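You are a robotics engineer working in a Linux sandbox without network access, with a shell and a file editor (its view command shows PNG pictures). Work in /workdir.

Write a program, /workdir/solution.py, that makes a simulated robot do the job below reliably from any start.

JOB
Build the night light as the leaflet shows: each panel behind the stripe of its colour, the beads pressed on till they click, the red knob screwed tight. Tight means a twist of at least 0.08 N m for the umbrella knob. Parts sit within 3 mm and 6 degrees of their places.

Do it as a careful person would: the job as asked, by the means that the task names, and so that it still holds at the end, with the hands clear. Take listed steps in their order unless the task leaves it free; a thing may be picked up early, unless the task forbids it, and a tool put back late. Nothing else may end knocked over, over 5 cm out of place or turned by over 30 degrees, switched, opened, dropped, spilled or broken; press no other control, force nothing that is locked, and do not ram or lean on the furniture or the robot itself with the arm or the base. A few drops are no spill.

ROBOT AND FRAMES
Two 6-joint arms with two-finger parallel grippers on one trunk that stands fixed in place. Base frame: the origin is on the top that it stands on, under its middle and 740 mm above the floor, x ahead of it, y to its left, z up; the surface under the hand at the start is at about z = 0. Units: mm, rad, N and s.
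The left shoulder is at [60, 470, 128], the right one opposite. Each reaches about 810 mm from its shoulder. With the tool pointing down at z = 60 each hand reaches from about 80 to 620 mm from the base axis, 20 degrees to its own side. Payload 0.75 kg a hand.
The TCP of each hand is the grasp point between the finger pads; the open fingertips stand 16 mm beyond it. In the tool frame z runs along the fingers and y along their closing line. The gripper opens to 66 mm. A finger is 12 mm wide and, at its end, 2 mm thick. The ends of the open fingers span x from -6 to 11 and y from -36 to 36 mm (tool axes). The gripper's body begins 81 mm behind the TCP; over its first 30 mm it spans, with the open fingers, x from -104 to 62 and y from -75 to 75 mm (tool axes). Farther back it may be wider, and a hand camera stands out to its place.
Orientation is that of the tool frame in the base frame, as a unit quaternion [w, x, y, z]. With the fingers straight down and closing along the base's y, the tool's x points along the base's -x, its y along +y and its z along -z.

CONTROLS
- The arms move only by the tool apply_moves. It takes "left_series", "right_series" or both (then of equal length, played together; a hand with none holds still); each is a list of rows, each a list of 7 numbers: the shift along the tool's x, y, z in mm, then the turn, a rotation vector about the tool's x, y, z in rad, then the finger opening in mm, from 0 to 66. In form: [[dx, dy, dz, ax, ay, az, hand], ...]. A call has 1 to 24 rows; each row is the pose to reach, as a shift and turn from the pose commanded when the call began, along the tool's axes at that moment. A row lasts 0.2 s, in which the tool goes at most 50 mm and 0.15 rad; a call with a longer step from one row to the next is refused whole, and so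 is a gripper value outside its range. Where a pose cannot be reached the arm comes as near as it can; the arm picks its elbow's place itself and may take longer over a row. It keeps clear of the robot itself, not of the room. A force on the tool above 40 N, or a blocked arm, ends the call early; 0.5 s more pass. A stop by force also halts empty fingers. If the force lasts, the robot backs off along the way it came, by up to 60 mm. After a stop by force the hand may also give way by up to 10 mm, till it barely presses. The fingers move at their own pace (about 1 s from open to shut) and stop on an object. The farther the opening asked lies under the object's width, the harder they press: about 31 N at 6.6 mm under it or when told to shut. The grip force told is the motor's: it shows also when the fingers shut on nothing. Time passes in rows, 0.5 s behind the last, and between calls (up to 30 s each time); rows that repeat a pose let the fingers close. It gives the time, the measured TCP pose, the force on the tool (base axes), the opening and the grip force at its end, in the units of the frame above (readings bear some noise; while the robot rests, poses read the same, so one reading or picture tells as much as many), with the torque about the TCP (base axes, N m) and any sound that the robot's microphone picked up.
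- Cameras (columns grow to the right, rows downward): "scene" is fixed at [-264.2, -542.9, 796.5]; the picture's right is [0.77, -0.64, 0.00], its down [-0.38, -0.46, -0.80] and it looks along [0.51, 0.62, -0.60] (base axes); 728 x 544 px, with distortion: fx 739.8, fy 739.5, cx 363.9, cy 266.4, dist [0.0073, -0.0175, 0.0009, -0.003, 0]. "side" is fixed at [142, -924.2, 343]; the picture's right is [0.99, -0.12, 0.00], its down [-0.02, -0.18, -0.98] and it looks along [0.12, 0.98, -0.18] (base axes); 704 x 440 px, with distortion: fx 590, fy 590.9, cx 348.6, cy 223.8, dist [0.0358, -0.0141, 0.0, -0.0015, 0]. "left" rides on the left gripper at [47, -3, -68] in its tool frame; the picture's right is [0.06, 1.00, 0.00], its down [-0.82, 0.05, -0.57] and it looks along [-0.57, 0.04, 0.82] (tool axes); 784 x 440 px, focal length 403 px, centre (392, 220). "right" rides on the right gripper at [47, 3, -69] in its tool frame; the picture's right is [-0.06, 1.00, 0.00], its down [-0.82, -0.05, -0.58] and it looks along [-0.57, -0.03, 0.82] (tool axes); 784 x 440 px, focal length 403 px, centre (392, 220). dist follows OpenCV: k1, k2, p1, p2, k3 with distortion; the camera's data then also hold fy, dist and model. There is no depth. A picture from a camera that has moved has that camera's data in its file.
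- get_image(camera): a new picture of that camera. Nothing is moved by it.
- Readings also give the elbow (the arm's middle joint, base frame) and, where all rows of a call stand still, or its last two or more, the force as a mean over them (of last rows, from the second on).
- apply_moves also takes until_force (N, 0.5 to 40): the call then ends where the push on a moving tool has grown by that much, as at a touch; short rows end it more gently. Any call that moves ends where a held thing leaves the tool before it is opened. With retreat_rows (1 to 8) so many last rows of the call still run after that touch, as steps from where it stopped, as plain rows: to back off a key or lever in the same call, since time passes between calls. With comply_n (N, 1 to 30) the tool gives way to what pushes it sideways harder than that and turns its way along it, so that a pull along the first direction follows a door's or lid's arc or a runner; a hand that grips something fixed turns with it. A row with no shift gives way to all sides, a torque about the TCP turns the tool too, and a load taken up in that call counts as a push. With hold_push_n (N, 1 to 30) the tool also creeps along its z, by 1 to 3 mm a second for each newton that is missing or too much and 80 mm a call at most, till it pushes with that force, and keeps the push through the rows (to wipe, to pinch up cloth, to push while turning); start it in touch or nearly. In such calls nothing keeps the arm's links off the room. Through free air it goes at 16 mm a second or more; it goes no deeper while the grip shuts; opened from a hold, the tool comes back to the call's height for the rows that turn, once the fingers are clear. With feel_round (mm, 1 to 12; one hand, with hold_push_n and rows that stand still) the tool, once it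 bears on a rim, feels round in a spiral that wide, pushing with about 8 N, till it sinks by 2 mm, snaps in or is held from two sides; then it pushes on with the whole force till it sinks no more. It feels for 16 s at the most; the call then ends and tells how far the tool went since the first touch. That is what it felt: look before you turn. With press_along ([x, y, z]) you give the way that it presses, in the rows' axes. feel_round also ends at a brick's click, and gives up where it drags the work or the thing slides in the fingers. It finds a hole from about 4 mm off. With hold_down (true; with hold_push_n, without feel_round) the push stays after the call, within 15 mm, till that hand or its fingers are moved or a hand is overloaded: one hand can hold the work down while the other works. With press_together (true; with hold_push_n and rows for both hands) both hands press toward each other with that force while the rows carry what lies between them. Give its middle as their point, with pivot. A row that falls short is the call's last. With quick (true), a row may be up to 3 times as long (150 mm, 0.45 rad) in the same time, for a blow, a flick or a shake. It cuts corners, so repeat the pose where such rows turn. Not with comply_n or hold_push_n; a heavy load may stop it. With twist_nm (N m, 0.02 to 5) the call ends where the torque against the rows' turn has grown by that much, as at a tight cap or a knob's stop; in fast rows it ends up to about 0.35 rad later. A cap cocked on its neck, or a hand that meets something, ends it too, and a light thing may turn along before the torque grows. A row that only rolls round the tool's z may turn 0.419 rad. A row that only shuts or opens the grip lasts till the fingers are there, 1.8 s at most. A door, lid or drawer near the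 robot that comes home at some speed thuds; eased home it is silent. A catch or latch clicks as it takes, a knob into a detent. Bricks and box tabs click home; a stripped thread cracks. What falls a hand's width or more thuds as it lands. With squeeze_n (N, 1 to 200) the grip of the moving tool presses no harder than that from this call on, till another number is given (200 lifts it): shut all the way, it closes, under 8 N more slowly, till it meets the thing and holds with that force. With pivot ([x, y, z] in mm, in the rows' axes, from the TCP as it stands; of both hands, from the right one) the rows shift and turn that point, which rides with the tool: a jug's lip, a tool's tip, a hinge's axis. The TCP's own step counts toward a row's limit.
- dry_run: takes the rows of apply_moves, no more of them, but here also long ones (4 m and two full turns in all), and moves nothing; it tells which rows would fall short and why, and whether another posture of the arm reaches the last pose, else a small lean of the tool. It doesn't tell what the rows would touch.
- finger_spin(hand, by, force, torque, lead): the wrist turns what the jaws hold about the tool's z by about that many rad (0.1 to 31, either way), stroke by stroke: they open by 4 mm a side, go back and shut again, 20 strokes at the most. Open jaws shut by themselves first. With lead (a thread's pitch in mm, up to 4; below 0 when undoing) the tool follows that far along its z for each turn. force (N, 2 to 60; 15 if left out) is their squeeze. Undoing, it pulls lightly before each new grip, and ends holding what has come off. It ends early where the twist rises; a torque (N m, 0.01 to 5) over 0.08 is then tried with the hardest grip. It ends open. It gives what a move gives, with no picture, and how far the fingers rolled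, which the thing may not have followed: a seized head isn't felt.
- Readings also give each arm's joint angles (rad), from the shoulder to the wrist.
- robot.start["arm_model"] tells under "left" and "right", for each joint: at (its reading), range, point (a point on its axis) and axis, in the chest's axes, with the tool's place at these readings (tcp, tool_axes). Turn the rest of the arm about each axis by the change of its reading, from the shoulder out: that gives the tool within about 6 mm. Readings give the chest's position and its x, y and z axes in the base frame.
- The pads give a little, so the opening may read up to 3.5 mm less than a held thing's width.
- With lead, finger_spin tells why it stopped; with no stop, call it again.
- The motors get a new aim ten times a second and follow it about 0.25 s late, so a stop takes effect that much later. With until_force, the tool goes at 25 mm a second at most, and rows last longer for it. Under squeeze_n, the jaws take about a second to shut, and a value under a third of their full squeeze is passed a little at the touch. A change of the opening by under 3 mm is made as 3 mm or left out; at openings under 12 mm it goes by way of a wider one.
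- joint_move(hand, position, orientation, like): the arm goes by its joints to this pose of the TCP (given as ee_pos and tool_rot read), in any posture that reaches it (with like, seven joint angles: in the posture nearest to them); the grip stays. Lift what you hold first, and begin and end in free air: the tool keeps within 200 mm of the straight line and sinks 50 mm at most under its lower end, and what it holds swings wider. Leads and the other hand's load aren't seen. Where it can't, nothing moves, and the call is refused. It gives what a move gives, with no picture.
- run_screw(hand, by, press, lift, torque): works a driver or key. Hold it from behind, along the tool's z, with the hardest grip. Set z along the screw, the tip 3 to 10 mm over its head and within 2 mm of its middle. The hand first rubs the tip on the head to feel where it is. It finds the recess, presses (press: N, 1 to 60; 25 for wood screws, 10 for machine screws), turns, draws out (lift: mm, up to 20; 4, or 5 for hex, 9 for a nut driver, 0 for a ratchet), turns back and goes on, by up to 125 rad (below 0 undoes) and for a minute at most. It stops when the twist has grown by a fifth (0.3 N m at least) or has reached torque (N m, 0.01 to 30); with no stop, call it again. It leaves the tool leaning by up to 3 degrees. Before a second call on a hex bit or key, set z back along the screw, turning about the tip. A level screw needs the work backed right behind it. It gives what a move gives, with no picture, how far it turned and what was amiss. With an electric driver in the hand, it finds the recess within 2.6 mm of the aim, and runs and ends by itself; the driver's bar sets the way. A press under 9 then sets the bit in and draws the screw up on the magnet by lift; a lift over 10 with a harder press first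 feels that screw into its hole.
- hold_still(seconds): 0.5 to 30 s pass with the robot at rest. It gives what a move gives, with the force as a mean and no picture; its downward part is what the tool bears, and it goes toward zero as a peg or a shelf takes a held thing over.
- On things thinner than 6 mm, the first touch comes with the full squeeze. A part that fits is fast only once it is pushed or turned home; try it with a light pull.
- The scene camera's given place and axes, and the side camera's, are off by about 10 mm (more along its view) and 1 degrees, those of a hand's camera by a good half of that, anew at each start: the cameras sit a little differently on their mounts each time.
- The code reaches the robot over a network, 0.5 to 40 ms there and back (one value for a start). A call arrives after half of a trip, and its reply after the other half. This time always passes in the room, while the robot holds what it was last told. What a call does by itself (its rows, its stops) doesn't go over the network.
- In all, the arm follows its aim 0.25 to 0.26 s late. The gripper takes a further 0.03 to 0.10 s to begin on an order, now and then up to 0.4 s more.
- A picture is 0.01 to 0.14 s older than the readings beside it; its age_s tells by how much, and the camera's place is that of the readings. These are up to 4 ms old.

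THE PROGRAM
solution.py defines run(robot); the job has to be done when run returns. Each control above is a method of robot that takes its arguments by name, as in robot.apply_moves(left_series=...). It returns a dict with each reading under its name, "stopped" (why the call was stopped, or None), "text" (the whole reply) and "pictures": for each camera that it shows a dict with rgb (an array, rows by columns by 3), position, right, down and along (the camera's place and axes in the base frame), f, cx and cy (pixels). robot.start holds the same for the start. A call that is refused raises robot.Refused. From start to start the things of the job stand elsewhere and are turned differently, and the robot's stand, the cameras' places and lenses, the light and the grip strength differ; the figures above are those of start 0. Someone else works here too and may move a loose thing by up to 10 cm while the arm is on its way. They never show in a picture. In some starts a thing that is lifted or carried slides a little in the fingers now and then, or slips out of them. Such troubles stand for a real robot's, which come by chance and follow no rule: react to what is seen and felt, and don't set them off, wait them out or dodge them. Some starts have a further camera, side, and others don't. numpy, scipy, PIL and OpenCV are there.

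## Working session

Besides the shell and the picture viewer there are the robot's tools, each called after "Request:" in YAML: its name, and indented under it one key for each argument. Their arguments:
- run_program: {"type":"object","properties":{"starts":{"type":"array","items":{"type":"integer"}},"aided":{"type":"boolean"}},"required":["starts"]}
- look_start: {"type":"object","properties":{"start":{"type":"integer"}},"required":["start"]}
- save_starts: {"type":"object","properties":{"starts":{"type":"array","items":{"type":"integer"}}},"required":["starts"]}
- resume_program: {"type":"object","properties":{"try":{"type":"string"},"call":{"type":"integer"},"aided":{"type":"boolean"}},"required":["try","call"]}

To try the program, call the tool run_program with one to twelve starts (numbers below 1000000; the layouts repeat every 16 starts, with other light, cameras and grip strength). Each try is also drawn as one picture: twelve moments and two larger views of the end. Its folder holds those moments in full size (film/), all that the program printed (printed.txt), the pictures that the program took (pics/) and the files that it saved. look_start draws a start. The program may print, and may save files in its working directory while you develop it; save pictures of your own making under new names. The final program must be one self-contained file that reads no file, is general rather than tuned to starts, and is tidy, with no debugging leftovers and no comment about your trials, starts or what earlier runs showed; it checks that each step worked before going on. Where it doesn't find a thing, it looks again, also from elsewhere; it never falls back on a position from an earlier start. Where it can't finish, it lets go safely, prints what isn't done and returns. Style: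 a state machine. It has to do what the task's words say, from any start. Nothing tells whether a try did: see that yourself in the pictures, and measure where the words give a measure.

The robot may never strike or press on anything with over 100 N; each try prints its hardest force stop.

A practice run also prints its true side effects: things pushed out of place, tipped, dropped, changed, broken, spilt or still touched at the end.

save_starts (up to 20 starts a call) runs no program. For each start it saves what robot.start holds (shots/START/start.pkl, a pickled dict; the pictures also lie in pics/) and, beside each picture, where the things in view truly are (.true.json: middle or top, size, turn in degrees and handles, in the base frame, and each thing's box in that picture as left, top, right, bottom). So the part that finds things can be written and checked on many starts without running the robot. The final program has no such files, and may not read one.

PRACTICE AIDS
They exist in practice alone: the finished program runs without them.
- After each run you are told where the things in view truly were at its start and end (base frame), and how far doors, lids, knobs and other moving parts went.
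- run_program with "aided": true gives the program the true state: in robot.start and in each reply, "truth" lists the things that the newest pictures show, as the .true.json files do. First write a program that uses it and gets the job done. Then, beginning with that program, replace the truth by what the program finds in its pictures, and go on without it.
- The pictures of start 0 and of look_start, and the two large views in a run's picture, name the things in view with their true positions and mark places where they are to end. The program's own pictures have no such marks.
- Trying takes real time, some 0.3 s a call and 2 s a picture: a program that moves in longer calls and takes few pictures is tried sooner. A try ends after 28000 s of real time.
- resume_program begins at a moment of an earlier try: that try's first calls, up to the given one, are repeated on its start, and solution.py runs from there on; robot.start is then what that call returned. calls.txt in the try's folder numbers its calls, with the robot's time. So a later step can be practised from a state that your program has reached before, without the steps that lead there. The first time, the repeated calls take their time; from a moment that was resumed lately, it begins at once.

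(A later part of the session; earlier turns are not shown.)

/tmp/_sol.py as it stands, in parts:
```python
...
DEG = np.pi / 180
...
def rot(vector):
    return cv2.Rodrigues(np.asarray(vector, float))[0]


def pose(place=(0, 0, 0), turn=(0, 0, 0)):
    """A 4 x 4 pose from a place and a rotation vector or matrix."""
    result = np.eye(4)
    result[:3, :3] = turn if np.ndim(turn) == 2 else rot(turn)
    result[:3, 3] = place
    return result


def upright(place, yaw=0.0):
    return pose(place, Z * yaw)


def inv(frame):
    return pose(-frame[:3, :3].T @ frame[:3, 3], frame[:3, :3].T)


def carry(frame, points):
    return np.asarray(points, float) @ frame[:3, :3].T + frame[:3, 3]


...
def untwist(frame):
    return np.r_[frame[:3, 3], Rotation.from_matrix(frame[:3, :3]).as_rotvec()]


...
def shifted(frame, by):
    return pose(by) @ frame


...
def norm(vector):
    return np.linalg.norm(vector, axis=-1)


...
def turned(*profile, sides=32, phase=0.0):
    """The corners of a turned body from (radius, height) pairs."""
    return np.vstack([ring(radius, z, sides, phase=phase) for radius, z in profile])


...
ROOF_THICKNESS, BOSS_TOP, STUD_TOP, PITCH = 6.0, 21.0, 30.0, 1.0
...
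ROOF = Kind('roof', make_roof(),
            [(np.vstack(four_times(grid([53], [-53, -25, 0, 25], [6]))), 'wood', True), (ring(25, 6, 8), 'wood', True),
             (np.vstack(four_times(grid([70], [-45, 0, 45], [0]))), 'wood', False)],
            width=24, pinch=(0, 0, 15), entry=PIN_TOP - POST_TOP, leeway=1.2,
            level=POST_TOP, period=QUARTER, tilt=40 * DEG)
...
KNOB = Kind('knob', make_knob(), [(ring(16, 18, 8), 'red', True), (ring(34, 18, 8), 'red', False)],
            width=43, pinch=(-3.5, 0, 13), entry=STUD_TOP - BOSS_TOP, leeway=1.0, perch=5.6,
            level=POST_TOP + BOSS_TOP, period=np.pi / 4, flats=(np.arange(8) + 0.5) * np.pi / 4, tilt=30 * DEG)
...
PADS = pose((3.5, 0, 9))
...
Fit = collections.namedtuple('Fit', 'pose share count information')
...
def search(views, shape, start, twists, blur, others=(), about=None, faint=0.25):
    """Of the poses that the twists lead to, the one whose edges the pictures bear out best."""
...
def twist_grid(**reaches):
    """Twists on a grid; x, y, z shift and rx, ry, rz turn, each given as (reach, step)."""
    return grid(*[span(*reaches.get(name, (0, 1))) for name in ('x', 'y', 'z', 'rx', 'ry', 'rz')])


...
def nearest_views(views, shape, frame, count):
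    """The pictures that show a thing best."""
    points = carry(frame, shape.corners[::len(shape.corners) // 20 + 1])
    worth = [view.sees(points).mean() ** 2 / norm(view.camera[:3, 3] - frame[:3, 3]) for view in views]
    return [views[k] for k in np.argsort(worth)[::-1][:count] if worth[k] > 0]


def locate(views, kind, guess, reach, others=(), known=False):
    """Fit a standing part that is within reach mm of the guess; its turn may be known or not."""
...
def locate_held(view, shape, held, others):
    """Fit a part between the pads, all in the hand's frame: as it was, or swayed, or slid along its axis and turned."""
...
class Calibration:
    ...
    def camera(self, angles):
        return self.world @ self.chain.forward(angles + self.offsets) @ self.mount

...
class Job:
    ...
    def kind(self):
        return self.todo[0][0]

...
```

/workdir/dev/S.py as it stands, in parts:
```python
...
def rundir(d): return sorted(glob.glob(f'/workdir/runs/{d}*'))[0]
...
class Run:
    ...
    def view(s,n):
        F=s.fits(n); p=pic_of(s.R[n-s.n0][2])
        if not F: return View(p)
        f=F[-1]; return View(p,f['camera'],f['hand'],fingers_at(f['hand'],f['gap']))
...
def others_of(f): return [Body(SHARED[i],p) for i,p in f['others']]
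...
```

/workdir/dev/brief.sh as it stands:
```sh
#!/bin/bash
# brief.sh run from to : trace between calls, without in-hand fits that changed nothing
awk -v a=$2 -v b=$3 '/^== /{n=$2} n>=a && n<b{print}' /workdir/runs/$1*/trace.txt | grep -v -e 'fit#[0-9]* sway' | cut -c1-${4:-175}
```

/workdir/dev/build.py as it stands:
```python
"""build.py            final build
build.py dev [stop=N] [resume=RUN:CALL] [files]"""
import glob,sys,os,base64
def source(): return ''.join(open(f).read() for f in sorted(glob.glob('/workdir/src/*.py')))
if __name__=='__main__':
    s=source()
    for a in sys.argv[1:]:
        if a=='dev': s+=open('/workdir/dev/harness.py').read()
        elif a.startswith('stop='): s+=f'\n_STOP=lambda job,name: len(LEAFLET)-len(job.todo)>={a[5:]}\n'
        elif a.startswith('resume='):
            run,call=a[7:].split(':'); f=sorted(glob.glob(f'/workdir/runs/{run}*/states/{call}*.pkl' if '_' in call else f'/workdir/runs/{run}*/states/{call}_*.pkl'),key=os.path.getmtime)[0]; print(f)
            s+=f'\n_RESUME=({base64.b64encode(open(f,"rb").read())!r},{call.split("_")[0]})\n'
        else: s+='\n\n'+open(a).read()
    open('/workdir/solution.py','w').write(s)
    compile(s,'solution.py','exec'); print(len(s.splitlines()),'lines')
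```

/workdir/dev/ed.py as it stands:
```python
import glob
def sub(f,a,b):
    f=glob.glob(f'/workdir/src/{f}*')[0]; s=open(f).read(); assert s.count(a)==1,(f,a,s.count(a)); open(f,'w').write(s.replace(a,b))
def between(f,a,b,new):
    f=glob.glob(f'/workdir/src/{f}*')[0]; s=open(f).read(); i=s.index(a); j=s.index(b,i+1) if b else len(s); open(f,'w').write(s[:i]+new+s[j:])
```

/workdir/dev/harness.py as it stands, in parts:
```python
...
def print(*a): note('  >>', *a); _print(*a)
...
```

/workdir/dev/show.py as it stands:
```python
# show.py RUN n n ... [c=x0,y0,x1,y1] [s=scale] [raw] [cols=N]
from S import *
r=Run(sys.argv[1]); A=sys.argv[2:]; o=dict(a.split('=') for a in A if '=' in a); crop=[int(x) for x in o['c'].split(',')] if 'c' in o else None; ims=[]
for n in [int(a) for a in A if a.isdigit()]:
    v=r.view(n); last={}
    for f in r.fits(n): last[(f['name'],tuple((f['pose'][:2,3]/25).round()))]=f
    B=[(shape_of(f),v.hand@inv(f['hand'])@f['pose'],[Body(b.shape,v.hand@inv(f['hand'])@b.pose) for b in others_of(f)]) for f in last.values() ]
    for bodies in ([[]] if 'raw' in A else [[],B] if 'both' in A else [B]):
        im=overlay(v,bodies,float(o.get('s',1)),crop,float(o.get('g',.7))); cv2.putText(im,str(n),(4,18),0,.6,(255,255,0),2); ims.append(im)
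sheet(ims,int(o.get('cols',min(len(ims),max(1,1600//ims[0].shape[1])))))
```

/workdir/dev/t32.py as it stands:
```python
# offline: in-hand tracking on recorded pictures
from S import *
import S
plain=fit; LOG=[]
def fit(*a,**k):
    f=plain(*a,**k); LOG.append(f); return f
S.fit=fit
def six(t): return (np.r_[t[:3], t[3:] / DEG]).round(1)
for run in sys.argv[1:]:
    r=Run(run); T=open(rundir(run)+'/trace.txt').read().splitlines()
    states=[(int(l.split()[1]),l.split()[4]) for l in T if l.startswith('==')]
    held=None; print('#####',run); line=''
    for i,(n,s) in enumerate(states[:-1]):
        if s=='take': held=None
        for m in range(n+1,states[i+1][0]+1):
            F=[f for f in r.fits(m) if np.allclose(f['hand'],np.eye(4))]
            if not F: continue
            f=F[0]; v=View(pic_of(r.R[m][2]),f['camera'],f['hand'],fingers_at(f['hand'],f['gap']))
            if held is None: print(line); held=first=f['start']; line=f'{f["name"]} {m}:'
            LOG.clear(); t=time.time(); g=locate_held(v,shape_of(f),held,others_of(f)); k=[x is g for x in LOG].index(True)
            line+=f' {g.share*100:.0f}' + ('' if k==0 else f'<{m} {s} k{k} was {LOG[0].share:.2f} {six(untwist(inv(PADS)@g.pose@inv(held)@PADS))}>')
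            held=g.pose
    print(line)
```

```bash
cd /workdir/runs && for r in 023_start4[5789] 023_start50; do echo $r; grep -A12 -E "^== .* inspect" $r/trace.txt | awk '/^==/{if($5=="inspect"){printf "\n  %s %s:", $6,$7; on=1}else on=0} on&&/locate_over/{for(i=1;i<=NF;i++) if($i ~ /^s[01]\./) printf " %s %s", $i, $(i+1)}' | tr '\n' ';' | cut -c1-1500; echo; done; cd ../dev; export OMP_NUM_THREADS=1 OPENBLAS_NUM_THREADS=1; python3 t32.py 023_start49 023_start50 | cut -c1-260
```

```text
023_start45
;  light 0: s0.88 n163 s0.87 n163;  post 0: s0.82 n301 s0.81 n301;  post 1: s0.89 n302 s0.88 n302;  post 2: s0.83 n304 s0.84 n304;  post 3: s0.79 n301 s0.79 n301;  blue panel: s0.86 n49 s0.86 n49;  green panel: s0.88 n50 s0.89 n44;  yellow panel: s1.00 n49 s0.94 n50;  pink panel: s1.00 n50 s0.94 n48;  roof 0: s0.89 n234 s0.88 n234;  bead 0: s0.81 n68 s0.83 n63;  bead 1: s0.88 n68 s1.00 n53;  bead 2: s0.83 n66 s0.83 n66;  bead 3: s0.95 n78 s0.95 n78

023_start47
;  light 0: s0.89 n159 s0.91 n159;  post 0: s0.73 n325 s0.72 n325;  post 1: s0.79 n327 s0.80 n322;  post 2: s0.77 n327 s0.76 n327;  post 3: s0.75 n324 s0.75 n322;  blue panel: s0.85 n39 s1.00 n22 s0.87 n78 s0.95 n77;  green panel: s0.73 n59 s0.48 n29;  yellow panel: s0.97 n36 s1.00 n21;  pink panel: s0.86 n66 s0.78 n55;  roof 0: s0.92 n245 s0.92 n245;  bead 0: s0.85 n68 s0.85 n52;  bead 1: s0.94 n48 s0.95 n41;  bead 2: s0.92 n48 s0.98 n48;  bead 3: s0.96 n78 s0.95 n63;  knob 0: s0.37 n283 s0.40 n283 s0.80 n297 s0.85 n297 s0.86 n297 s0.88 n297

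023_start48
;  light 0: s0.86 n169 s0.86 n168;  post 0: s0.77 n305 s0.76 n305;  post 1: s0.77 n306 s0.79 n306;  post 2: s0.80 n308 s0.80 n308;  post 3: s0.76 n305 s0.75 n305;  blue panel: s1.00 n71 s0.82 n40;  green panel: s0.84 n50 s0.83 n52;  yellow panel: s1.00 n49 s1.00 n42;  pink panel: s0.78 n41 s0.79 n42;  roof 0: s0.93 n216 s0.93 n216;  bead 0: s0.91 n58 s0.93 n54;  bead 1: s0.97 n68 s0.91 n68;  bead 2: s0.93 n68 s0.93 n54;  bead 3: s0.93 n68 s0.96 n52

023_start49
;  light 0: s0.84 n165 s0.84 n165;  post 0: s0.76 n308 s0.76 n309;  post 1: s0.75 n301 s0.74 n301;  post 2: s0.81 n308 s0.81 n300;  post 3: s0.77 n299 s0.76 n299;  blue panel: s0.98 n58 s0.93 n45;  green panel: s0.72 n71 s0.69 n67;  yellow panel: s0.85 n41 s0.80 n44;  pink panel: s0.86 n42 s0.78 n41;  roof 0: s0.88 n206 s0.88 n206;  bead 0: s0.87 n68 s0.79 n68;  bead 1: s0.91 n68 s0.91 n68;  bead 2: s0.92 n48 s0.97 n38;  bead 3: s0.94 n52 s1.00 n44

023_start50
;  light 0: s0.85 n164 s0.86 n164;  post 0: s0.79 n329 s0.79 n329;  post 1: s0.86 n333 s0.86 n328;  post 2: s0.85 n329 s0.85 n329;  post 3: s0.82 n330 s0.82 n330;  blue panel: s1.00 n41 s1.00 n36;  green panel: s0.68 n69 s0.54 n80;  yellow panel: s0.98 n41 s0.87 n39;  pink panel: s0.85 n60 s0.86 n59;  roof 0: s0.87 n219 s0.87 n219;  bead 0: s0.87 n68 s0.88 n58;  bead 1: s0.87 n68 s0.83 n53;  bead 2: s0.85 n48 s0.90 n42;  bead 3: s0.92 n78 s0.92 n78

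##### 023_start49

light 42: 78 75 80 80 76 78 77
post 70: 83 81 80 81 81 79 81
post 97: 87 84 81 84 82 81 83 82 83 56<120 insert k1 was 0.14 [-0.1  0.  -0.6 -1.5  0.6 -0.2]> 78<122 insert k2 was 0.27 [ 0.2 -0.1 -0.4 -0.3  2.6  0.3]> 79 73 76 78
post 145: 85 87 82<150 bring k2 was 0.42 [ 0.   0.   1.8 -0.  -0.   0.1]> 82 78 82 85 82
post 174: 81 82 80 83 78 81 82 84
blue panel 203: 97 96 92<209 bring k1 was 0.81 [ 0.  -0.1 -0.6 -0.4 -0.3 -0.1]> 98<212 line_up k1 was 0.79 [-0.   0.   0.4  0.   0.2  0. ]> 100 100 100 96 98
green panel 235: 99<235 take k1 was 0.72 [-0.1 -0.3 -0.3  0.6  0.2 -0.1]> 100 91 88 90 89 85 93 86 91 93<259 insert k1 was 0.68 [-0.   0.1 -0.4 -1.1 -0.1  0.1]>
yellow panel 272: 95 94 92 91 94 93 91 90 89 93
pink panel 305: 95 94 93<310 bring k2 was 0.32 [-0.2 -0.   1.9 -0.5  4.  -0. ]> 91 90 92 89 89 89<323 insert k2 was 0.36 [ 0.   0.1  0.4 -0.2 -1.1  0. ]>
roof 336: 82 78 77 74 79 83 78 81
bead 366: 81 81 93 88 95 91 91
bead 401: 77<401 take k1 was 0.48 [ 0.1  0.   0.2 -0.8  0.  -0.1]> 98 93 93 93 93 90
bead 436: 65 75 86 88 75 75 73
bead 471: 42<471 take k2 was 0.16 [-0.5  0.2  2.5  0.7  1.3  0.1]> 49<473 take k1 was 0.42 [ 0.   0.2 -0.  -0.8  0.  -0.1]> 53<476 bring k1 was 0.49 [ 0.  -0.1 -0.  -0.4 -0.  -0.1]> 59<479 line_up k2 was 0.44 [-0.   0.  -0.1  1.1  1.5  0.2]> 60<481 insert k1 w
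knob 505: 74 81 74 72 73 74
##### 023_start50

light 42: 83 72 70 79 75 77 77
post 69: 84<69 take k1 was 0.56 [-0.1 -0.1 -0.5  0.5  0.   0.1]> 82<71 take k1 was 0.60 [-0.   0.   0.1  0.1 -0.5 -0.1]> 86 85 83 83 85
post 96: 84<96 take k1 was 0.53 [-0.  -0.1 -0.3 -0.6  0.1  0. ]> 85 87 87 82 83 87
post 123: 85<123 take k1 was 0.79 [ 0.1 -0.  -0.2  0.3 -0.1  0. ]> 84 82 85 83 83 85 85
post 152: 89 88<154 take k1 was 0.83 [ 0.   0.   0.   0.  -0.4 -0. ]> 86 83 85 84 85 82 85 84
blue panel 188: 98 99<190 take k1 was 0.91 [ 0.1 -0.  -0.1  0.1  0.1 -0. ]> 96 99 99 99 98 96 93
green panel 222: 93 88 88 87 88<232 insert k2 was 0.79 [-0.2  0.1  0.7  0.1  0.1  0.1]> 94 94 92 89 86<242 insert k1 was 0.68 [-0.  -0.1 -0.5 -0.2 -0.2 -0.2]>
yellow panel 255: 95<255 take k1 was 0.55 [ 0.1  0.2  0.5 -0.5 -0.1  0.1]> 93<257 take k1 was 0.83 [ 0.1 -0.  -0.   0.3  0.1  0.1]> 92 91 95 96 94 96 95
pink panel 286: 95 97 97 91 92 93 88 92 91 92 90 91 91<314 insert k1 was 0.80 [-0.   0.2 -0.6 -1.1 -0.2 -0.1]>
roof 327: 83 83 76 71 71 75 71 71
bead 357: 91 95 95 91 93 84 86
bead 393: 64<393 take k2 was 0.29 [-0.   0.1  0.9  0.1  0.8 -0. ]> 76 89<398 bring k2 was 0.77 [ 0.2 -0.  -0.5 -0.2 -0.7 -0. ]> 89 91 89 93
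bead 430: 82 82 88 80 85 85 90
bead 467: 71 84<469 take k1 was 0.71 [ 0.  -0.   0.1 -0.1 -0.  -0.2]> 92 90 92 97 97
knob 503: 85 79 74 72 75 74 73
```

```bash
cd /workdir/dev && ./brief.sh 023_start49 462 500 | cut -c1-200; python3 show.py 023_start49 467 469 471 473 476 481 both c=280,120,520,360 s=2 cols=3
```

```text
== 462 t=463 real=594 advance bead 2
== 462 t=463 real=594 choose bead 3
== 462 t=463 real=595 approach bead 3
  move#463 travel x18 to [168.7 249.3  61.9] err [ 0.9  -0.5   0.91  0.05  0.   -0.21] F [-0.2 -3.9  0.2] gap 35.0
    fit#465 locate bead v1 s0.67 n48 [-0.18  0.09 -0.77 -0.02 -0.03  0.  ]
== 465 t=469 real=599 take bead 3
  move#466 take x3 to [174.5 249.5  26.6] err [-1.01 -1.22  0.8  -0.15 -0.2  -0.29] F [-0.3 -0.4  2.2] gap 35.0
    fit#467 refit bead v1 s0.68 n68 [-0.07  0.11 -1.22 -0.    0.03  0.  ]
  move#468 take x2 to [175.6 249.7  20. ] err [ 0.31 -0.46  0.52  0.12 -0.16 -0.15] F [-0.6 -0.9  2.6] gap 35.0
    fit#469 refit bead v1 s0.62 n68 [ 0.21  0.03 -0.91 -0.01 -0.   -0.  ]
    fit#471 locate_held bead v1 s0.16 n49 [ 0.01  0.18  0.   -0.12  0.   -0.03]
    fit#471 locate_held bead v1 s0.52 n48 [ 0.17  0.25 -0.49  1.09 -0.07  0.11]
    fit#471 locate_held bead v1 s0.56 n48 [ 0.15  0.23 -0.53  0.33 -0.1  -0.05]
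  move#472 get_clear x4 to [177.7 250.4  58.6] err [ 0.09 -1.38 -0.07 -0.06  0.06 -0.33] F [-0.6 -0.2 -4.4] gap 14.6
    fit#473 locate_held bead v1 s0.44 n45 [-0.    0.2  -0.01 -0.23  0.   -0.05]
    fit#473 locate_held bead v1 s0.72 n47 [ 0.22  0.08 -0.57  0.24  0.2   0.08]
    fit#473 locate_held bead v1 s0.48 n46 [ 0.05  0.2  -0.74 -0.11  1.5  -0.02]
== 473 t=474 real=606 bring bead 3
  move#474 travel x20 to [345.1 137.2 162. ] err [ 0.27  0.86  0.71  0.04  0.1  -0.3 ] F [-3.7  5.2 -1.7] gap 14.6 off [ 0.25  0.88 25.72]
    fit#476 locate_held bead v1 s0.74 n47 [ 0.01  0.   -0.    0.03  0.    0.01]
    fit#476 locate_held bead v1 s0.81 n48 [ 0.21  0.01 -0.68  0.44  0.59  0.09]
    fit#476 locate_held bead v1 s0.81 n47 [ 0.22  0.02 -0.93  0.36  1.75  0.11]
    fit#476 review roof v1 s1.00 n27 [ 0.15 -0.27 -0.16 -0.02  0.   -0.12]
== 476 t=482 real=615 line_up bead 3
  move#477 line_up x1 to [345.1 137.2 156. ] err [ 1.24  0.5   0.44 -0.03 -0.11  0.24] F [ 5.7 -8.2  1.4] gap 14.6 off [ 1.27  0.49 19.44]
  move#478 line_up x3 to [345.1 137.2 150.5] err [ 0.43 -0.35 -2.07  0.05 -0.   -0.06] F [ 1.1 -0.5  3.2] gap 14.6 off [ 0.43 -0.33 11.44]
    fit#479 locate_held bead v1 s0.77 n47 [ 0.01 -0.02 -0.01  0.06  0.01  0.01]
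    fit#479 locate_held bead v1 s0.75 n48 [ 0.16 -0.02 -0.67  0.3   0.71  0.08]
    fit#479 locate_held bead v1 s0.74 n47 [ 0.19 -0.   -0.93  0.39  1.77  0.13]
    fit#479 review roof v1 s1.00 n21 [-0.   -0.06 -0.06  0.02  0.   -0.06]
== 479 t=484 real=618 insert bead 3
  move#480 lower_to x2 to [345.1 137.2 144. ] err [-0.49  0.08 -0.57  0.14  0.15 -0.21] F [ 3.4 -5.   1.6] gap 14.6 off [-0.54  0.14  6.44]
    fit#481 locate_held bead v1 s0.68 n47 [ 0.01 -0.04 -0.    0.07  0.01  0.01]
    fit#481 locate_held bead v1 s0.73 n48 [ 0.17 -0.02 -0.63  0.47  0.5   0.08]
    fit#481 locate_held bead v1 s0.71 n48 [ 0.2   0.01 -0.9   0.63  1.54  0.15]
    fit#481 review roof v1 s1.00 n12 [-0.06 -0.06  0.    0.01  0.   -0.07]
  move#482 lower_to x2 to [345.1 137.2 138. ] err [-0.11 -0.17 -1.93 -0.18  0.07 -0.22] F [ 0.9 -1.4  2.7] gap 14.6 off [-0.13 -0.25 -0.94]
    fit#483 locate_held bead v1 s0.62 n37 [-0.02  0.01 -0.01  0.15 -0.01  0.03]
    fit#483 locate_held bead v1 s0.72 n36 [ 0.1   0.05 -0.4  -0.15  0.14 -0.18]
    fit#483 locate_held bead v1 s0.61 n36 [-0.21  0.09 -0.51  0.68 -1.26  0.07]
    fit#483 review roof v1 s1.00 n12 [ 0.24  0.27 -0.02  0.01 -0.   -0.09]
  move#484 lower_to x1 to [345.1 137.2 137.3] err [-0.6  -0.51  0.17 -0.11 -0.02 -0.16] F [-2.7  3.7 -2.3] gap 14.6 off [-0.58 -0.55  0.47]
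    fit#485 locate_held bead v1 s0.64 n47 [ 0.01 -0.01 -0.    0.24  0.    0.04]
    fit#485 locate_held bead v1 s0.67 n48 [ 0.09  0.07 -0.35  0.94 -0.47  0.14]
    fit#485 locate_held bead v1 s0.67 n48 [ 0.05  0.1  -0.69  1.06  0.05  0.16]
    fit#485 review roof v1 s1.00 n12 [ 0.37  0.2   0.    0.01 -0.   -0.09]
  move#486 let_go x1 to [345.1 136.8 137.9] err [-0.61 -0.12 -0.23 -0.05 -0.01  0.04] F [ 0.2  0.4 -1.1] gap 14.6 off [-0.64 -0.54  0.67]
  move#488 let_go x4 to [343.6 130.5 180.4] err [-0.88 -0.29 -1.89  0.01  0.16  0.02] F [-4.1  6.4 -2.5] gap 34.6
== 488 t=491 real=630 inspect bead 3
    fit#489 review roof v1 s1.00 n49 [ 0.23  0.02 -0.23 -0.01 -0.01 -0.1 ]
    fit#489 locate_over bead v1 s0.94 n52 [ 0.34  0.43 -0.56 -0.09 -0.03  0.  ]
    fit#489 locate_over bead v1 s1.00 n44 [ 0.51  0.33  1.1  -0.48 -0.94  0.  ]
== 489 t=491 real=631 press bead 3
  move#490 travel x2 to [345.2 137.  171.7] err [-0.75  1.31  0.67  0.14 -0.19  0.02] F [ 4.5 -6.7  0.8] gap 0.0
    fit#492 refit bead v1 s0.85 n55 [-0.08 -0.17 -0.7  -0.05 -0.    0.  ]
  move#493 tamp x6 to [345.3 136.9 149.3] err [-0.49 -0.38 -0.5   0.06  0.05  0.06] F [ 1.4 -1.7  2.4] gap 0.0
  move#494 tamp4 x1 to [345.3 136.9 146.8] err [-0.08 -0.36 -0.08 -0.1  -0.11  0.07] F [-2.3  1.5  6.1] gap 0.0
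  !! 495 apply_moves None heard: snap
  move#495 tamp14 x1 to [345.3 136.9 146.8] err [-0.58  0.14 -1.01  0.22  0.21 -0.09] F [-2.9  1.3 12.3] gap 0.0
  move#496 tamp x4 to [345.3 136.9 174.8] err [0.48 1.46 0.7  0.06 0.05 0.18] F [ 0.6  0.1 -3.2] gap 0.0
== 496 t=498 real=638 advance bead 3
== 496 t=498 real=638 choose knob 0
== 496 t=498 real=639 approach knob 0
  move#497 travel x11 to [162.6 -40.4  64. ] err [-0.58 -0.84 -0.54 -0.04 -0.21  0.  ] F [-1.5  7.4 -0.7] gap 62.5
    fit#499 locate knob v1 s0.80 n308 [-0.48 -0.31 -2.67 -0.7   0.4   1.27]
== 499 t=503 real=642 take knob 0
  move#500 take x3 to [162.2 -39.6  27.3] err [-0.54  0.42  1.63 -0.1   0.02 -0.13] F [0.  0.3 2.2] gap 62.5
    fit#501 refit knob v1 s0.77 n267 [-0.16 -0.13 -1.61  0.07 -0.07  0.1 ]
  move#502 take x2 to [162.1 -39.6  21.4] err [ 0.03  0.12  0.8   0.11  0.04 -0.12] F [-0.5 -0.7  2.8] gap 62.5
    fit#503 refit knob v1 s0.74 n273 [ 0.05 -0.17 -1.51  0.08 -0.13 -0.03]
    fit#505 locate_held knob v1 s0.74 n247 [-0.01  0.13 -0.09 -0.43  0.   -0.05]
    fit#505 locate_held knob v1 s0.75 n243 [ 0.05  0.13  0.02 -0.53 -0.18 -0.06]
    fit#505 locate_held knob v1 s0.75 n243 [ 0.05  0.13 -0.23 -0.53  0.1  -0.08]
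  move#506 get_clear x2 to [162.9 -39.3  43.8] err [-0.65  0.28 -1.04  0.18  0.11  0.04] F [-0.2 -0.6 -3.9] gap 41.0
    fit#507 locate_held knob v1 s0.81 n246 [-0.01  0.01 -0.03 -0.11  0.01  0.04]
    fit#507 locate_held knob v1 s0.82 n245 [ 0.    0.01 -0.06 -0.12 -0.19  0.05]
    fit#507 locate_held knob v1 s0.82 n245 [ 0.    0.01 -0.06 -0.12  0.09  0.05]
```

View /workdir/v/a.png

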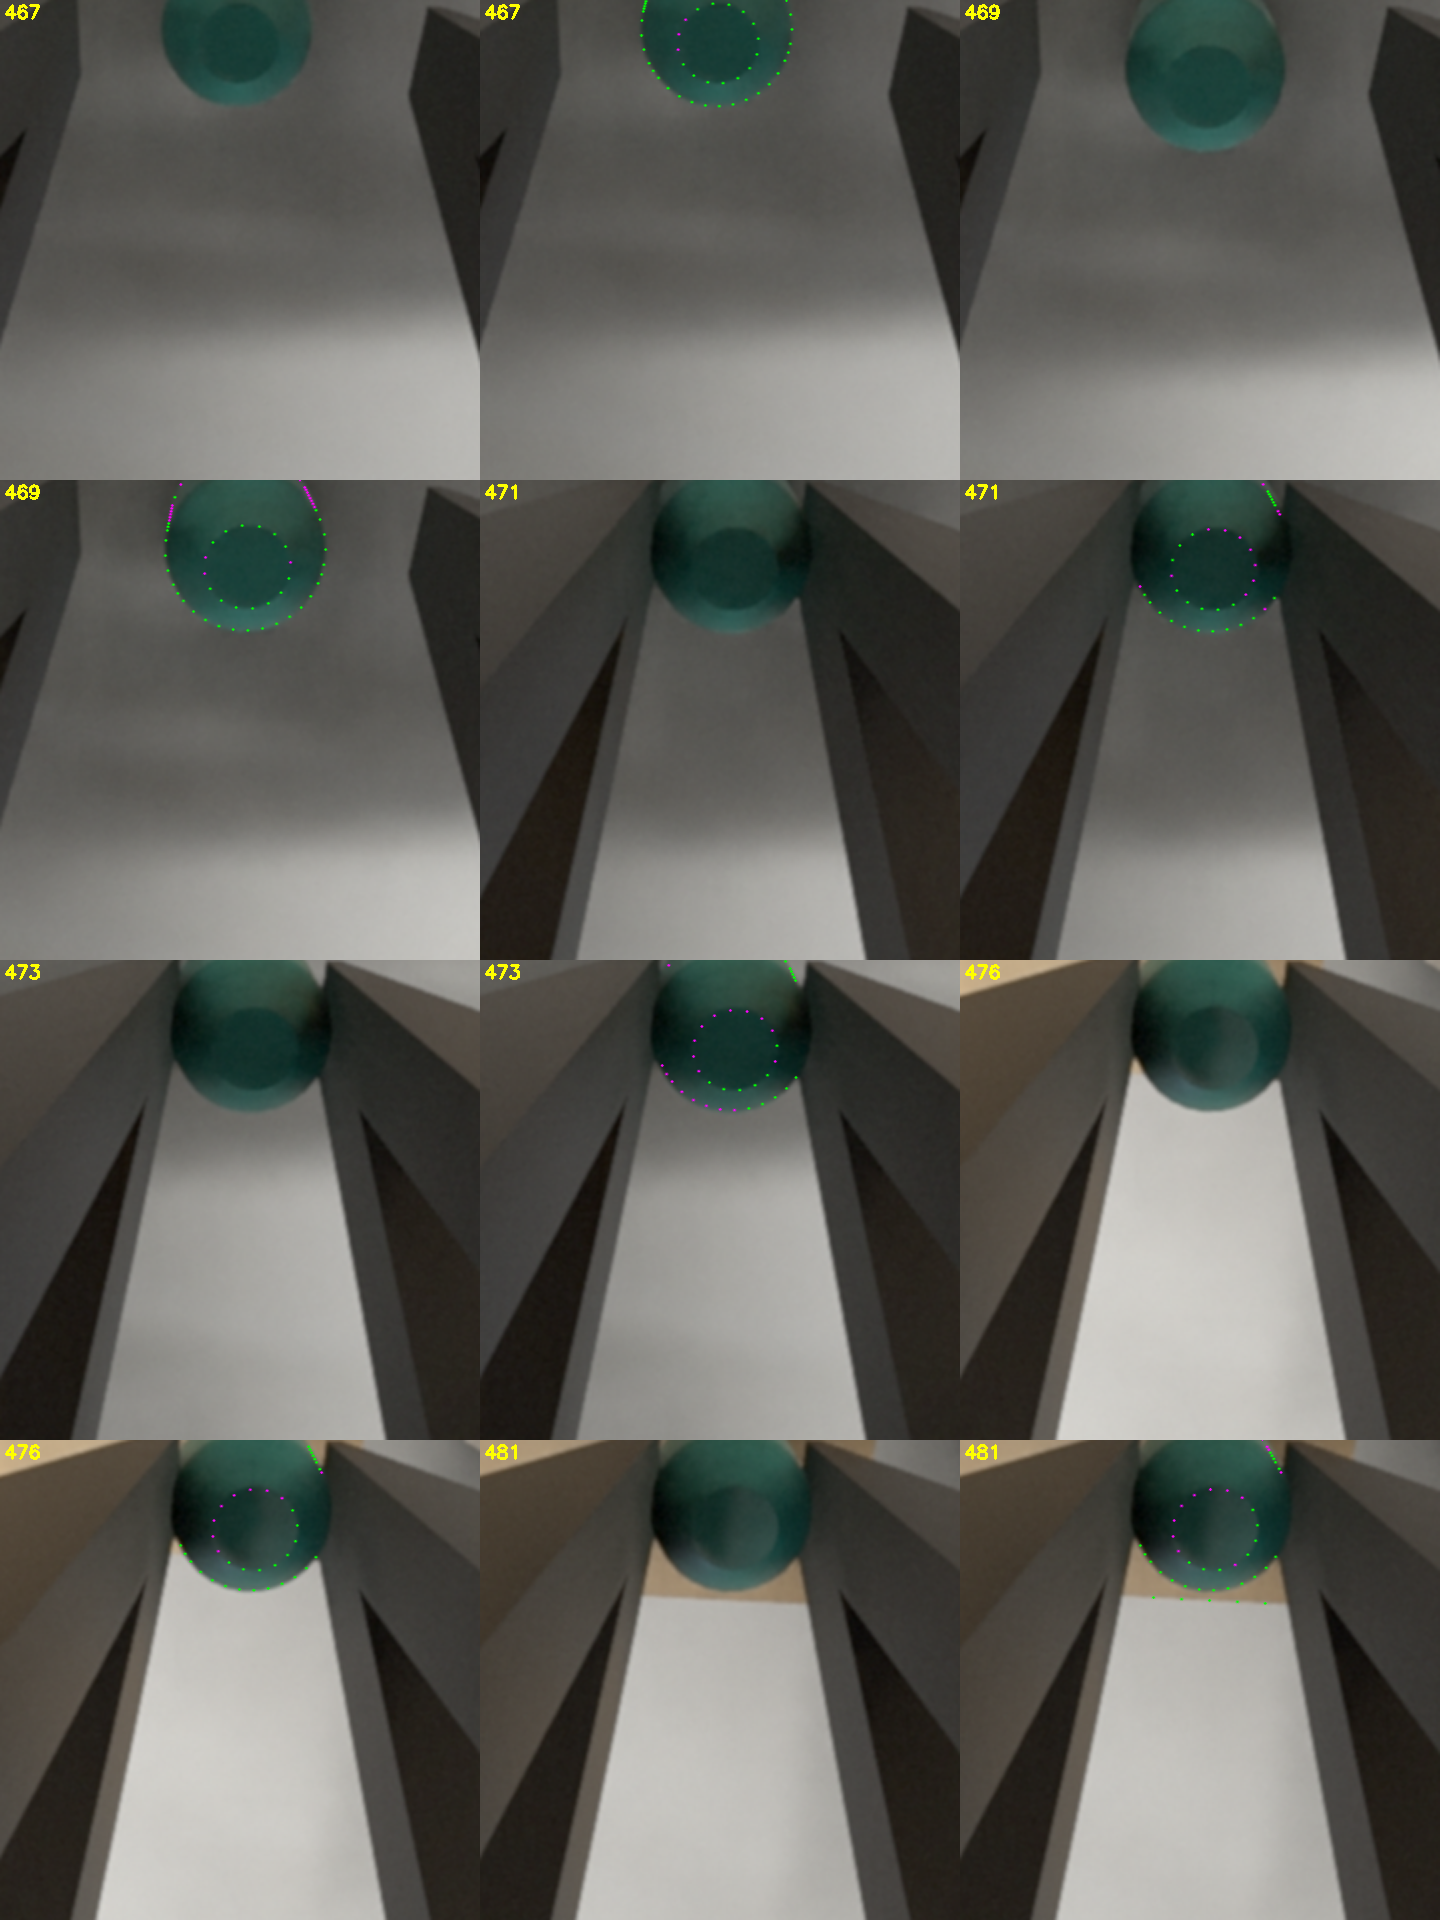

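```bash
cd /workdir/dev && python3 - <<'EOF'
from ed import *
between('37','def locate_held',None,'''def locate_held(view, shape, held, others):
    """Fit a part between the pads, all in the hand's frame: as it was, or swayed, or slid along its axis and turned."""
    axes = pose(PADS[:3, 3], rot(Y * np.arctan2(-held[0, 2], -held[2, 2])))
    options = [(fit([view], shape, held, [0.05, 0.3, 0.05, 0.008, 0.001, 0.008], others, (2.5, 1.5), PADS), 0),
               (fit([view], shape, held, [0.05, 1, 0.15, 0.03, 0.002, 0.03], others, (12, 8, 4, 2.5, 1.5), PADS), 0.04)]
    for slide, turn in ((0, 0), (4, 0.06), (8, 0.16), (14, 0.4)):
        if max(found.share for found, _ in options) < 0.9:
            start = search([view], shape, held, twist_grid(z=(slide, 0.4), ry=(turn, 0.01)), 1.5, others, axes, 0.12)
            found = fit([view], shape, start, [0.3, 1, 0.5, 0.03, 0.02, 0.03], others, (6, 4, 2.5, 1.5), axes)
            change = untwist(inv(axes) @ found.pose @ inv(held) @ axes)
            options.append((found, 0.08 + 0.008 * norm(change[:3]) + 0.4 * abs(change[4])))
    return max(options, key=lambda option: option[0].share - option[1])[0]
''')
EOF
export OMP_NUM_THREADS=1 OPENBLAS_NUM_THREADS=1; python3 t32.py 023_start49 023_start50 023_start47 > /tmp/a.txt & python3 t32.py 023_start45 023_start48 023_start46 > /tmp/b.txt; wait; cat /tmp/a.txt /tmp/b.txt | sed -E 's/<[0-9]+ [a-z_]+ k1 was [^>]*>//g' | grep -E "<|###" | cut -c1-330
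```

```text
##### 023_start49
post 97: 87 84 81 84 82 81 83 82 83 67 78<122 insert k3 was 0.27 [ 0.2 -0.1 -0.5 -0.3  2.3  0.2]> 79 73 76 78
post 145: 85 87 82<150 bring k3 was 0.42 [ 0.   0.   1.8 -0.  -0.   0.1]> 82 78 82 85 82
green panel 235: 98<235 take k2 was 0.72 [-0.2 -0.2 -0.2  0.6  0.1 -0.1]> 98 92 92 92 90 90 94 88 91 93
pink panel 305: 95 94 93<310 bring k3 was 0.32 [-0.2 -0.   1.9 -0.5  4.  -0. ]> 91 90 92 89 89 89<323 insert k3 was 0.36 [ 0.   0.1  0.4 -0.2 -1.1  0. ]>
bead 471: 66<471 take k2 was 0.16 [ 0.5  0.1  0.6  1.6 -0.   0.4]> 82<473 take k2 was 0.72 [ 0.2  0.  -0.3 -0.8  0.6 -0.1]> 90 78 78 70 70
##### 023_start50
green panel 222: 93 99<224 take k2 was 0.88 [-0.2  0.1  0.7  0.   0.2  0. ]> 94 95 88 94 94 92 89 86
bead 393: 73<393 take k2 was 0.29 [ 0.3  0.1  0.2 -0.1  0.1 -0.1]> 86 91 89 91 93 93
##### 023_start47
green panel 230: 92 95 88<235 bring k4 was 0.42 [-0.3 -0.1  2.3  0.2  4.5  0. ]> 83 78 90 75 78 93<248 insert k3 was 0.64 [ 0.1 -0.1  0.5 -0.  -1.2 -0.7]>
yellow panel 261: 82 97 90<266 bring k3 was 0.53 [-0.2 -0.1  1.2 -0.4  2.3 -0. ]> 83 81 85 90 88 89 88 92
pink panel 298: 90 94<300 take k2 was 0.79 [ 0.3 -0.  -0.4 -0.   0.3 -0. ]> 90 90 87 90 87 92 93
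roof 330: 87<330 take k2 was 0.63 [-0.5  0.   0.2  0.  -0.   0. ]> 85 85 84 84 87 90 88
knob 554: 74 72 72 73 75<564 insert k2 was 0.53 [-0.  -0.  -0.4 -0.8  1.5 -0.1]> 69<566 insert k2 was 0.50 [-0.1 -0.1 -0.4 -0.6  1.2 -0. ]> 73 76 75<575 insert k2 was 0.54 [ 0.  -0.  -0.2 -0.7  1.4 -0. ]> 70<577 insert k2 was 0.49 [-0.  -0.1 -0.4 -0.4  1.7 -0. ]> 63 66 63 69 65<592 insert k2 was 0.38 [ 0.1 -0.  -0.5 -1.   1.7  0
##### 023_start45
pink panel 275: 99 98<277 take k2 was 0.86 [ 0.3  0.  -0.3  0.   0.2  0.1]> 99 99 94 97 97 95 89
##### 023_start48
bead 358: 83<358 take k2 was 0.34 [-0.3  0.1 -0.3 -1.   0.1  0. ]> 100 98 90 95 90 93 86
bead 433: 76<433 take k2 was 0.50 [-0.3  0.1 -0.2 -0.4 -0.1 -0. ]> 90 90 95 98 90 93
bead 467: 82<467 take k3 was 0.57 [-0.1 -0.  -0.2 -0.1 -0.7  0. ]> 88 98 98 91 91 91
knob 501: 88<501 take k2 was 0.53 [-0.6  0.1  0.1  0.4  0.1 -0.2]> 83 82
##### 023_start46
light 42: 84 78 74<47 bring k4 was 0.21 [0.1 0.1 4.5 0.4 0.9 2. ]> 75 68 80<54 insert k3 was 0.66 [ 0.2  0.  -0.6 -0.1 -0.6  0.9]> 81
green panel 228: 98 98 97<233 bring k4 was 0.49 [-0.3 -0.   5.2  0.3  7.7  0. ]> 97<236 line_up k5 was 0.45 [-0.3  0.  -0.7 -0.  10.1  0. ]> 97<239 line_up k4 was 0.63 [-0.2 -0.  -0.1 -0.   4.5  0.1]> 98<242 line_up k2 was 0.62 [-0.2  0.   0.1  0.   1.8 -0.1]> 97<245 line_up k3 was 0.58 [-0.2  0.  -0.2 -0.1  3.5  0. ]> 96<247 in
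yellow panel 272: 99 99 94<277 bring k3 was 0.70 [ 0.5 -0.  -0.7  0.3  2.2  0. ]> 98<280 line_up k2 was 0.78 [-0.1  0.   1.2  0.   0.8  0. ]> 99 98 98 98 100 97
pink panel 306: 99 100<308 take k2 was 0.88 [ 0.3  0.  -0.3  0.3  0.3  0. ]> 99 98 97 96 96 97 99 85
```

```bash
cd /workdir/dev && python3 - <<'EOF'
from ed import *
between('37','def locate(views','def locate_over','''def locate(views, kind, guess, reach, others=(), known=False, rise=0.0):
    """Fit a standing part that is within reach mm of the guess, and rise mm of its height; its turn may be known or not."""
    views = nearest_views(views, kind.shape, guess, 6)
    if not views:
        return Fit(guess, 0.0, 0, np.zeros((6, 6)))
    pixel = min(norm(view.camera[:3, 3] - guess[:3, 3]) / view.focal for view in views)
    large = kind.radius > 30
    count = int(kind.period / min(10 * pixel / kind.radius, 15 * DEG) + 0.99)
    turns = [0.0] if known or large or not count else np.arange(count) * kind.period / count
    twists = twist_grid(x=(reach, 1.2), y=(reach, 1.2), z=(rise, 1.2), rz=((0.06 if known else 0.18) * large, 0.03))
    spread = np.r_[3, 3, 1, 0.006, 0.006, 0.15 * bool(kind.period)]
    fits = []
    for turn in turns:
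        start = search(views, kind.shape, guess @ pose(turn=Z * turn), twists, max(1.0, 0.8 / pixel), others)
        fits.append(fit(views, kind.shape, start, spread, others, reaches=(5, 3, 2, 1.5, 1.5)))
    return max(fits, key=lambda found: found.share)


''')
EOF
cat > t38.py <<'EOF'
from S import *
for run in sys.argv[1:]:
    r=Run(run); T=open(rundir(run)+'/trace.txt').read().splitlines()
    states=[(int(l.split()[1]),l.split()[4],l.split()[5:6]) for l in T if l.startswith('==')]
    for i,(n,s,k) in enumerate(states[:-1]):
        if s not in('screw','regrip','inspect') or k!=['knob']: continue
        for m in range(n+1,states[i+1][0]+1):
            F=[f for f in r.fits(m) if f['name']=='knob']
            if not F: continue
            v=r.view(m); f=F[0]; o=others_of(f); roof=[b for b in o if b.shape is ROOF.shape][0].pose
            seat=upright(carry(roof,Z*BOSS_TOP)); t=time.time()
            g=locate([v],KNOB,shifted(seat,Z*2.8),3.6,o,rise=4.8); t=time.time()-t
            h=locate([v],KNOB,shifted(seat,Z*2.8),3.6,o)
            print(run,m,s,f'{g.share:.2f} n{g.count}',g.pose[:3,3]-seat[:3,3],f'{t:.1f}s  | no rise {h.share:.2f}',h.pose[:3,3]-seat[:3,3])
        if run.endswith('47') and m>540: break
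EOF
export OMP_NUM_THREADS=1 OPENBLAS_NUM_THREADS=1; python3 t38.py 023_start49 023_start50 023_start47 > /tmp/a.txt & python3 t38.py 023_start45 023_start48 > /tmp/b.txt; wait; cat /tmp/a.txt /tmp/b.txt; grep finger_spin ../runs/023_start50/trace.txt | cut -c1-250
```

```text
023_start49 519 screw 0.78 n257 [-0.77  0.31  3.06] 0.5s  | no rise 0.78 [-0.77  0.31  3.07]
023_start49 524 screw 0.70 n261 [-1.13  0.17  0.92] 0.6s  | no rise 0.68 [-1.13  0.17  0.94]
023_start49 529 screw 0.84 n172 [ 0.78 -2.55 -1.23] 0.4s  | no rise 0.84 [ 0.78 -2.55 -1.18]
023_start49 532 regrip 0.84 n305 [ 0.19 -1.66 -1.86] 0.4s  | no rise 0.84 [ 0.18 -1.65 -1.83]
023_start49 537 screw 0.83 n263 [ 0.17 -0.93 -0.86] 0.5s  | no rise 0.35 [-0.75 -0.9   0.43]
023_start50 519 screw 0.74 n261 [-1.19 -0.23  4.4 ] 0.6s  | no rise 0.74 [-1.2  -0.23  4.4 ]
023_start50 524 screw 0.79 n263 [-0.97 -1.05  2.73] 0.4s  | no rise 0.79 [-0.97 -1.05  2.74]
023_start50 529 screw 0.78 n262 [-0.04 -1.06  1.96] 0.5s  | no rise 0.79 [-0.04 -1.07  1.97]
023_start50 534 screw 0.76 n260 [-0.94 -0.71  1.62] 0.5s  | no rise 0.76 [-0.94 -0.72  1.62]
023_start50 538 regrip 0.87 n309 [ 1.67 -1.54  0.51] 0.3s  | no rise 0.87 [ 1.67 -1.54  0.52]
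023_start50 543 screw 0.66 n261 [-1.01  0.02  0.37] 0.5s  | no rise 0.21 [-0.76 -0.63  1.09]
023_start50 548 screw 0.76 n262 [-0.84 -0.89 -0.47] 0.5s  | no rise 0.24 [-0.31 -1.36  2.24]
023_start50 553 screw 0.78 n263 [ 2.09 -1.91 -1.36] 0.4s  | no rise 0.24 [-0.12 -0.91  1.26]
023_start47 530 screw 0.69 n279 [-1.97 -1.53  1.69] 0.4s  | no rise 0.65 [-1.97 -1.57  1.72]
023_start47 532 inspect 0.72 n284 [-1.48  0.13  1.74] 0.3s  | no rise 0.72 [-1.47  0.13  1.76]
023_start47 537 inspect 0.85 n297 [ 1.13  3.92 -1.15] 0.2s  | no rise 0.86 [ 1.02  3.5  -0.55]
023_start47 541 inspect 0.88 n297 [-1.21 -4.25 -1.24] 0.2s  | no rise 0.88 [-1.1  -3.79 -0.64]
023_start47 544 inspect 0.85 n297 [ 3.91 -1.14 -1.11] 0.2s  | no rise 0.86 [ 3.47 -1.03 -0.52]
023_start45 492 screw 0.90 n264 [0.36 0.32 1.82] 0.4s  | no rise 0.90 [0.38 0.32 1.84]
023_start45 497 screw 0.78 n267 [-0.08 -0.41 -0.22] 0.4s  | no rise 0.78 [-0.06 -0.42 -0.19]
023_start45 502 screw 0.88 n273 [ 2.52 -2.46 -1.84] 0.5s  | no rise 0.32 [ 1.09 -0.84  1.31]
023_start48 533 screw 0.77 n288 [-1.64  0.53  1.98] 0.4s  | no rise 0.77 [-1.63  0.53  1.99]
023_start48 538 screw 0.80 n294 [-1.09 -0.5   0.55] 0.4s  | no rise 0.81 [-1.08 -0.5   0.57]
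023_start48 543 screw 0.77 n280 [-0.78  0.41 -0.39] 0.4s  | no rise 0.27 [0.87 0.4  1.47]
023_start48 549 screw 0.75 n288 [-2.1  -0.5  -1.51] 0.4s  | no rise 0.73 [-2.08 -0.51 -1.48]
  !! 518 finger_spin None fingers rolled: 3.613 | strokes: 5
  !! 523 finger_spin None fingers rolled: 8.727 | strokes: 4
  !! 528 finger_spin None fingers rolled: 6.336 | strokes: 7
  !! 533 finger_spin None fingers rolled: 3.543 | strokes: 5
  !! 542 finger_spin None fingers rolled: 6.37 | strokes: 5
  !! 547 finger_spin None fingers rolled: 7.051 | strokes: 5
  !! 552 finger_spin the twist at the wrist rose to the torque asked for fingers rolled: 2.81 | strokes: 4 | stopped: the twist at the wrist rose to the torque asked for
```

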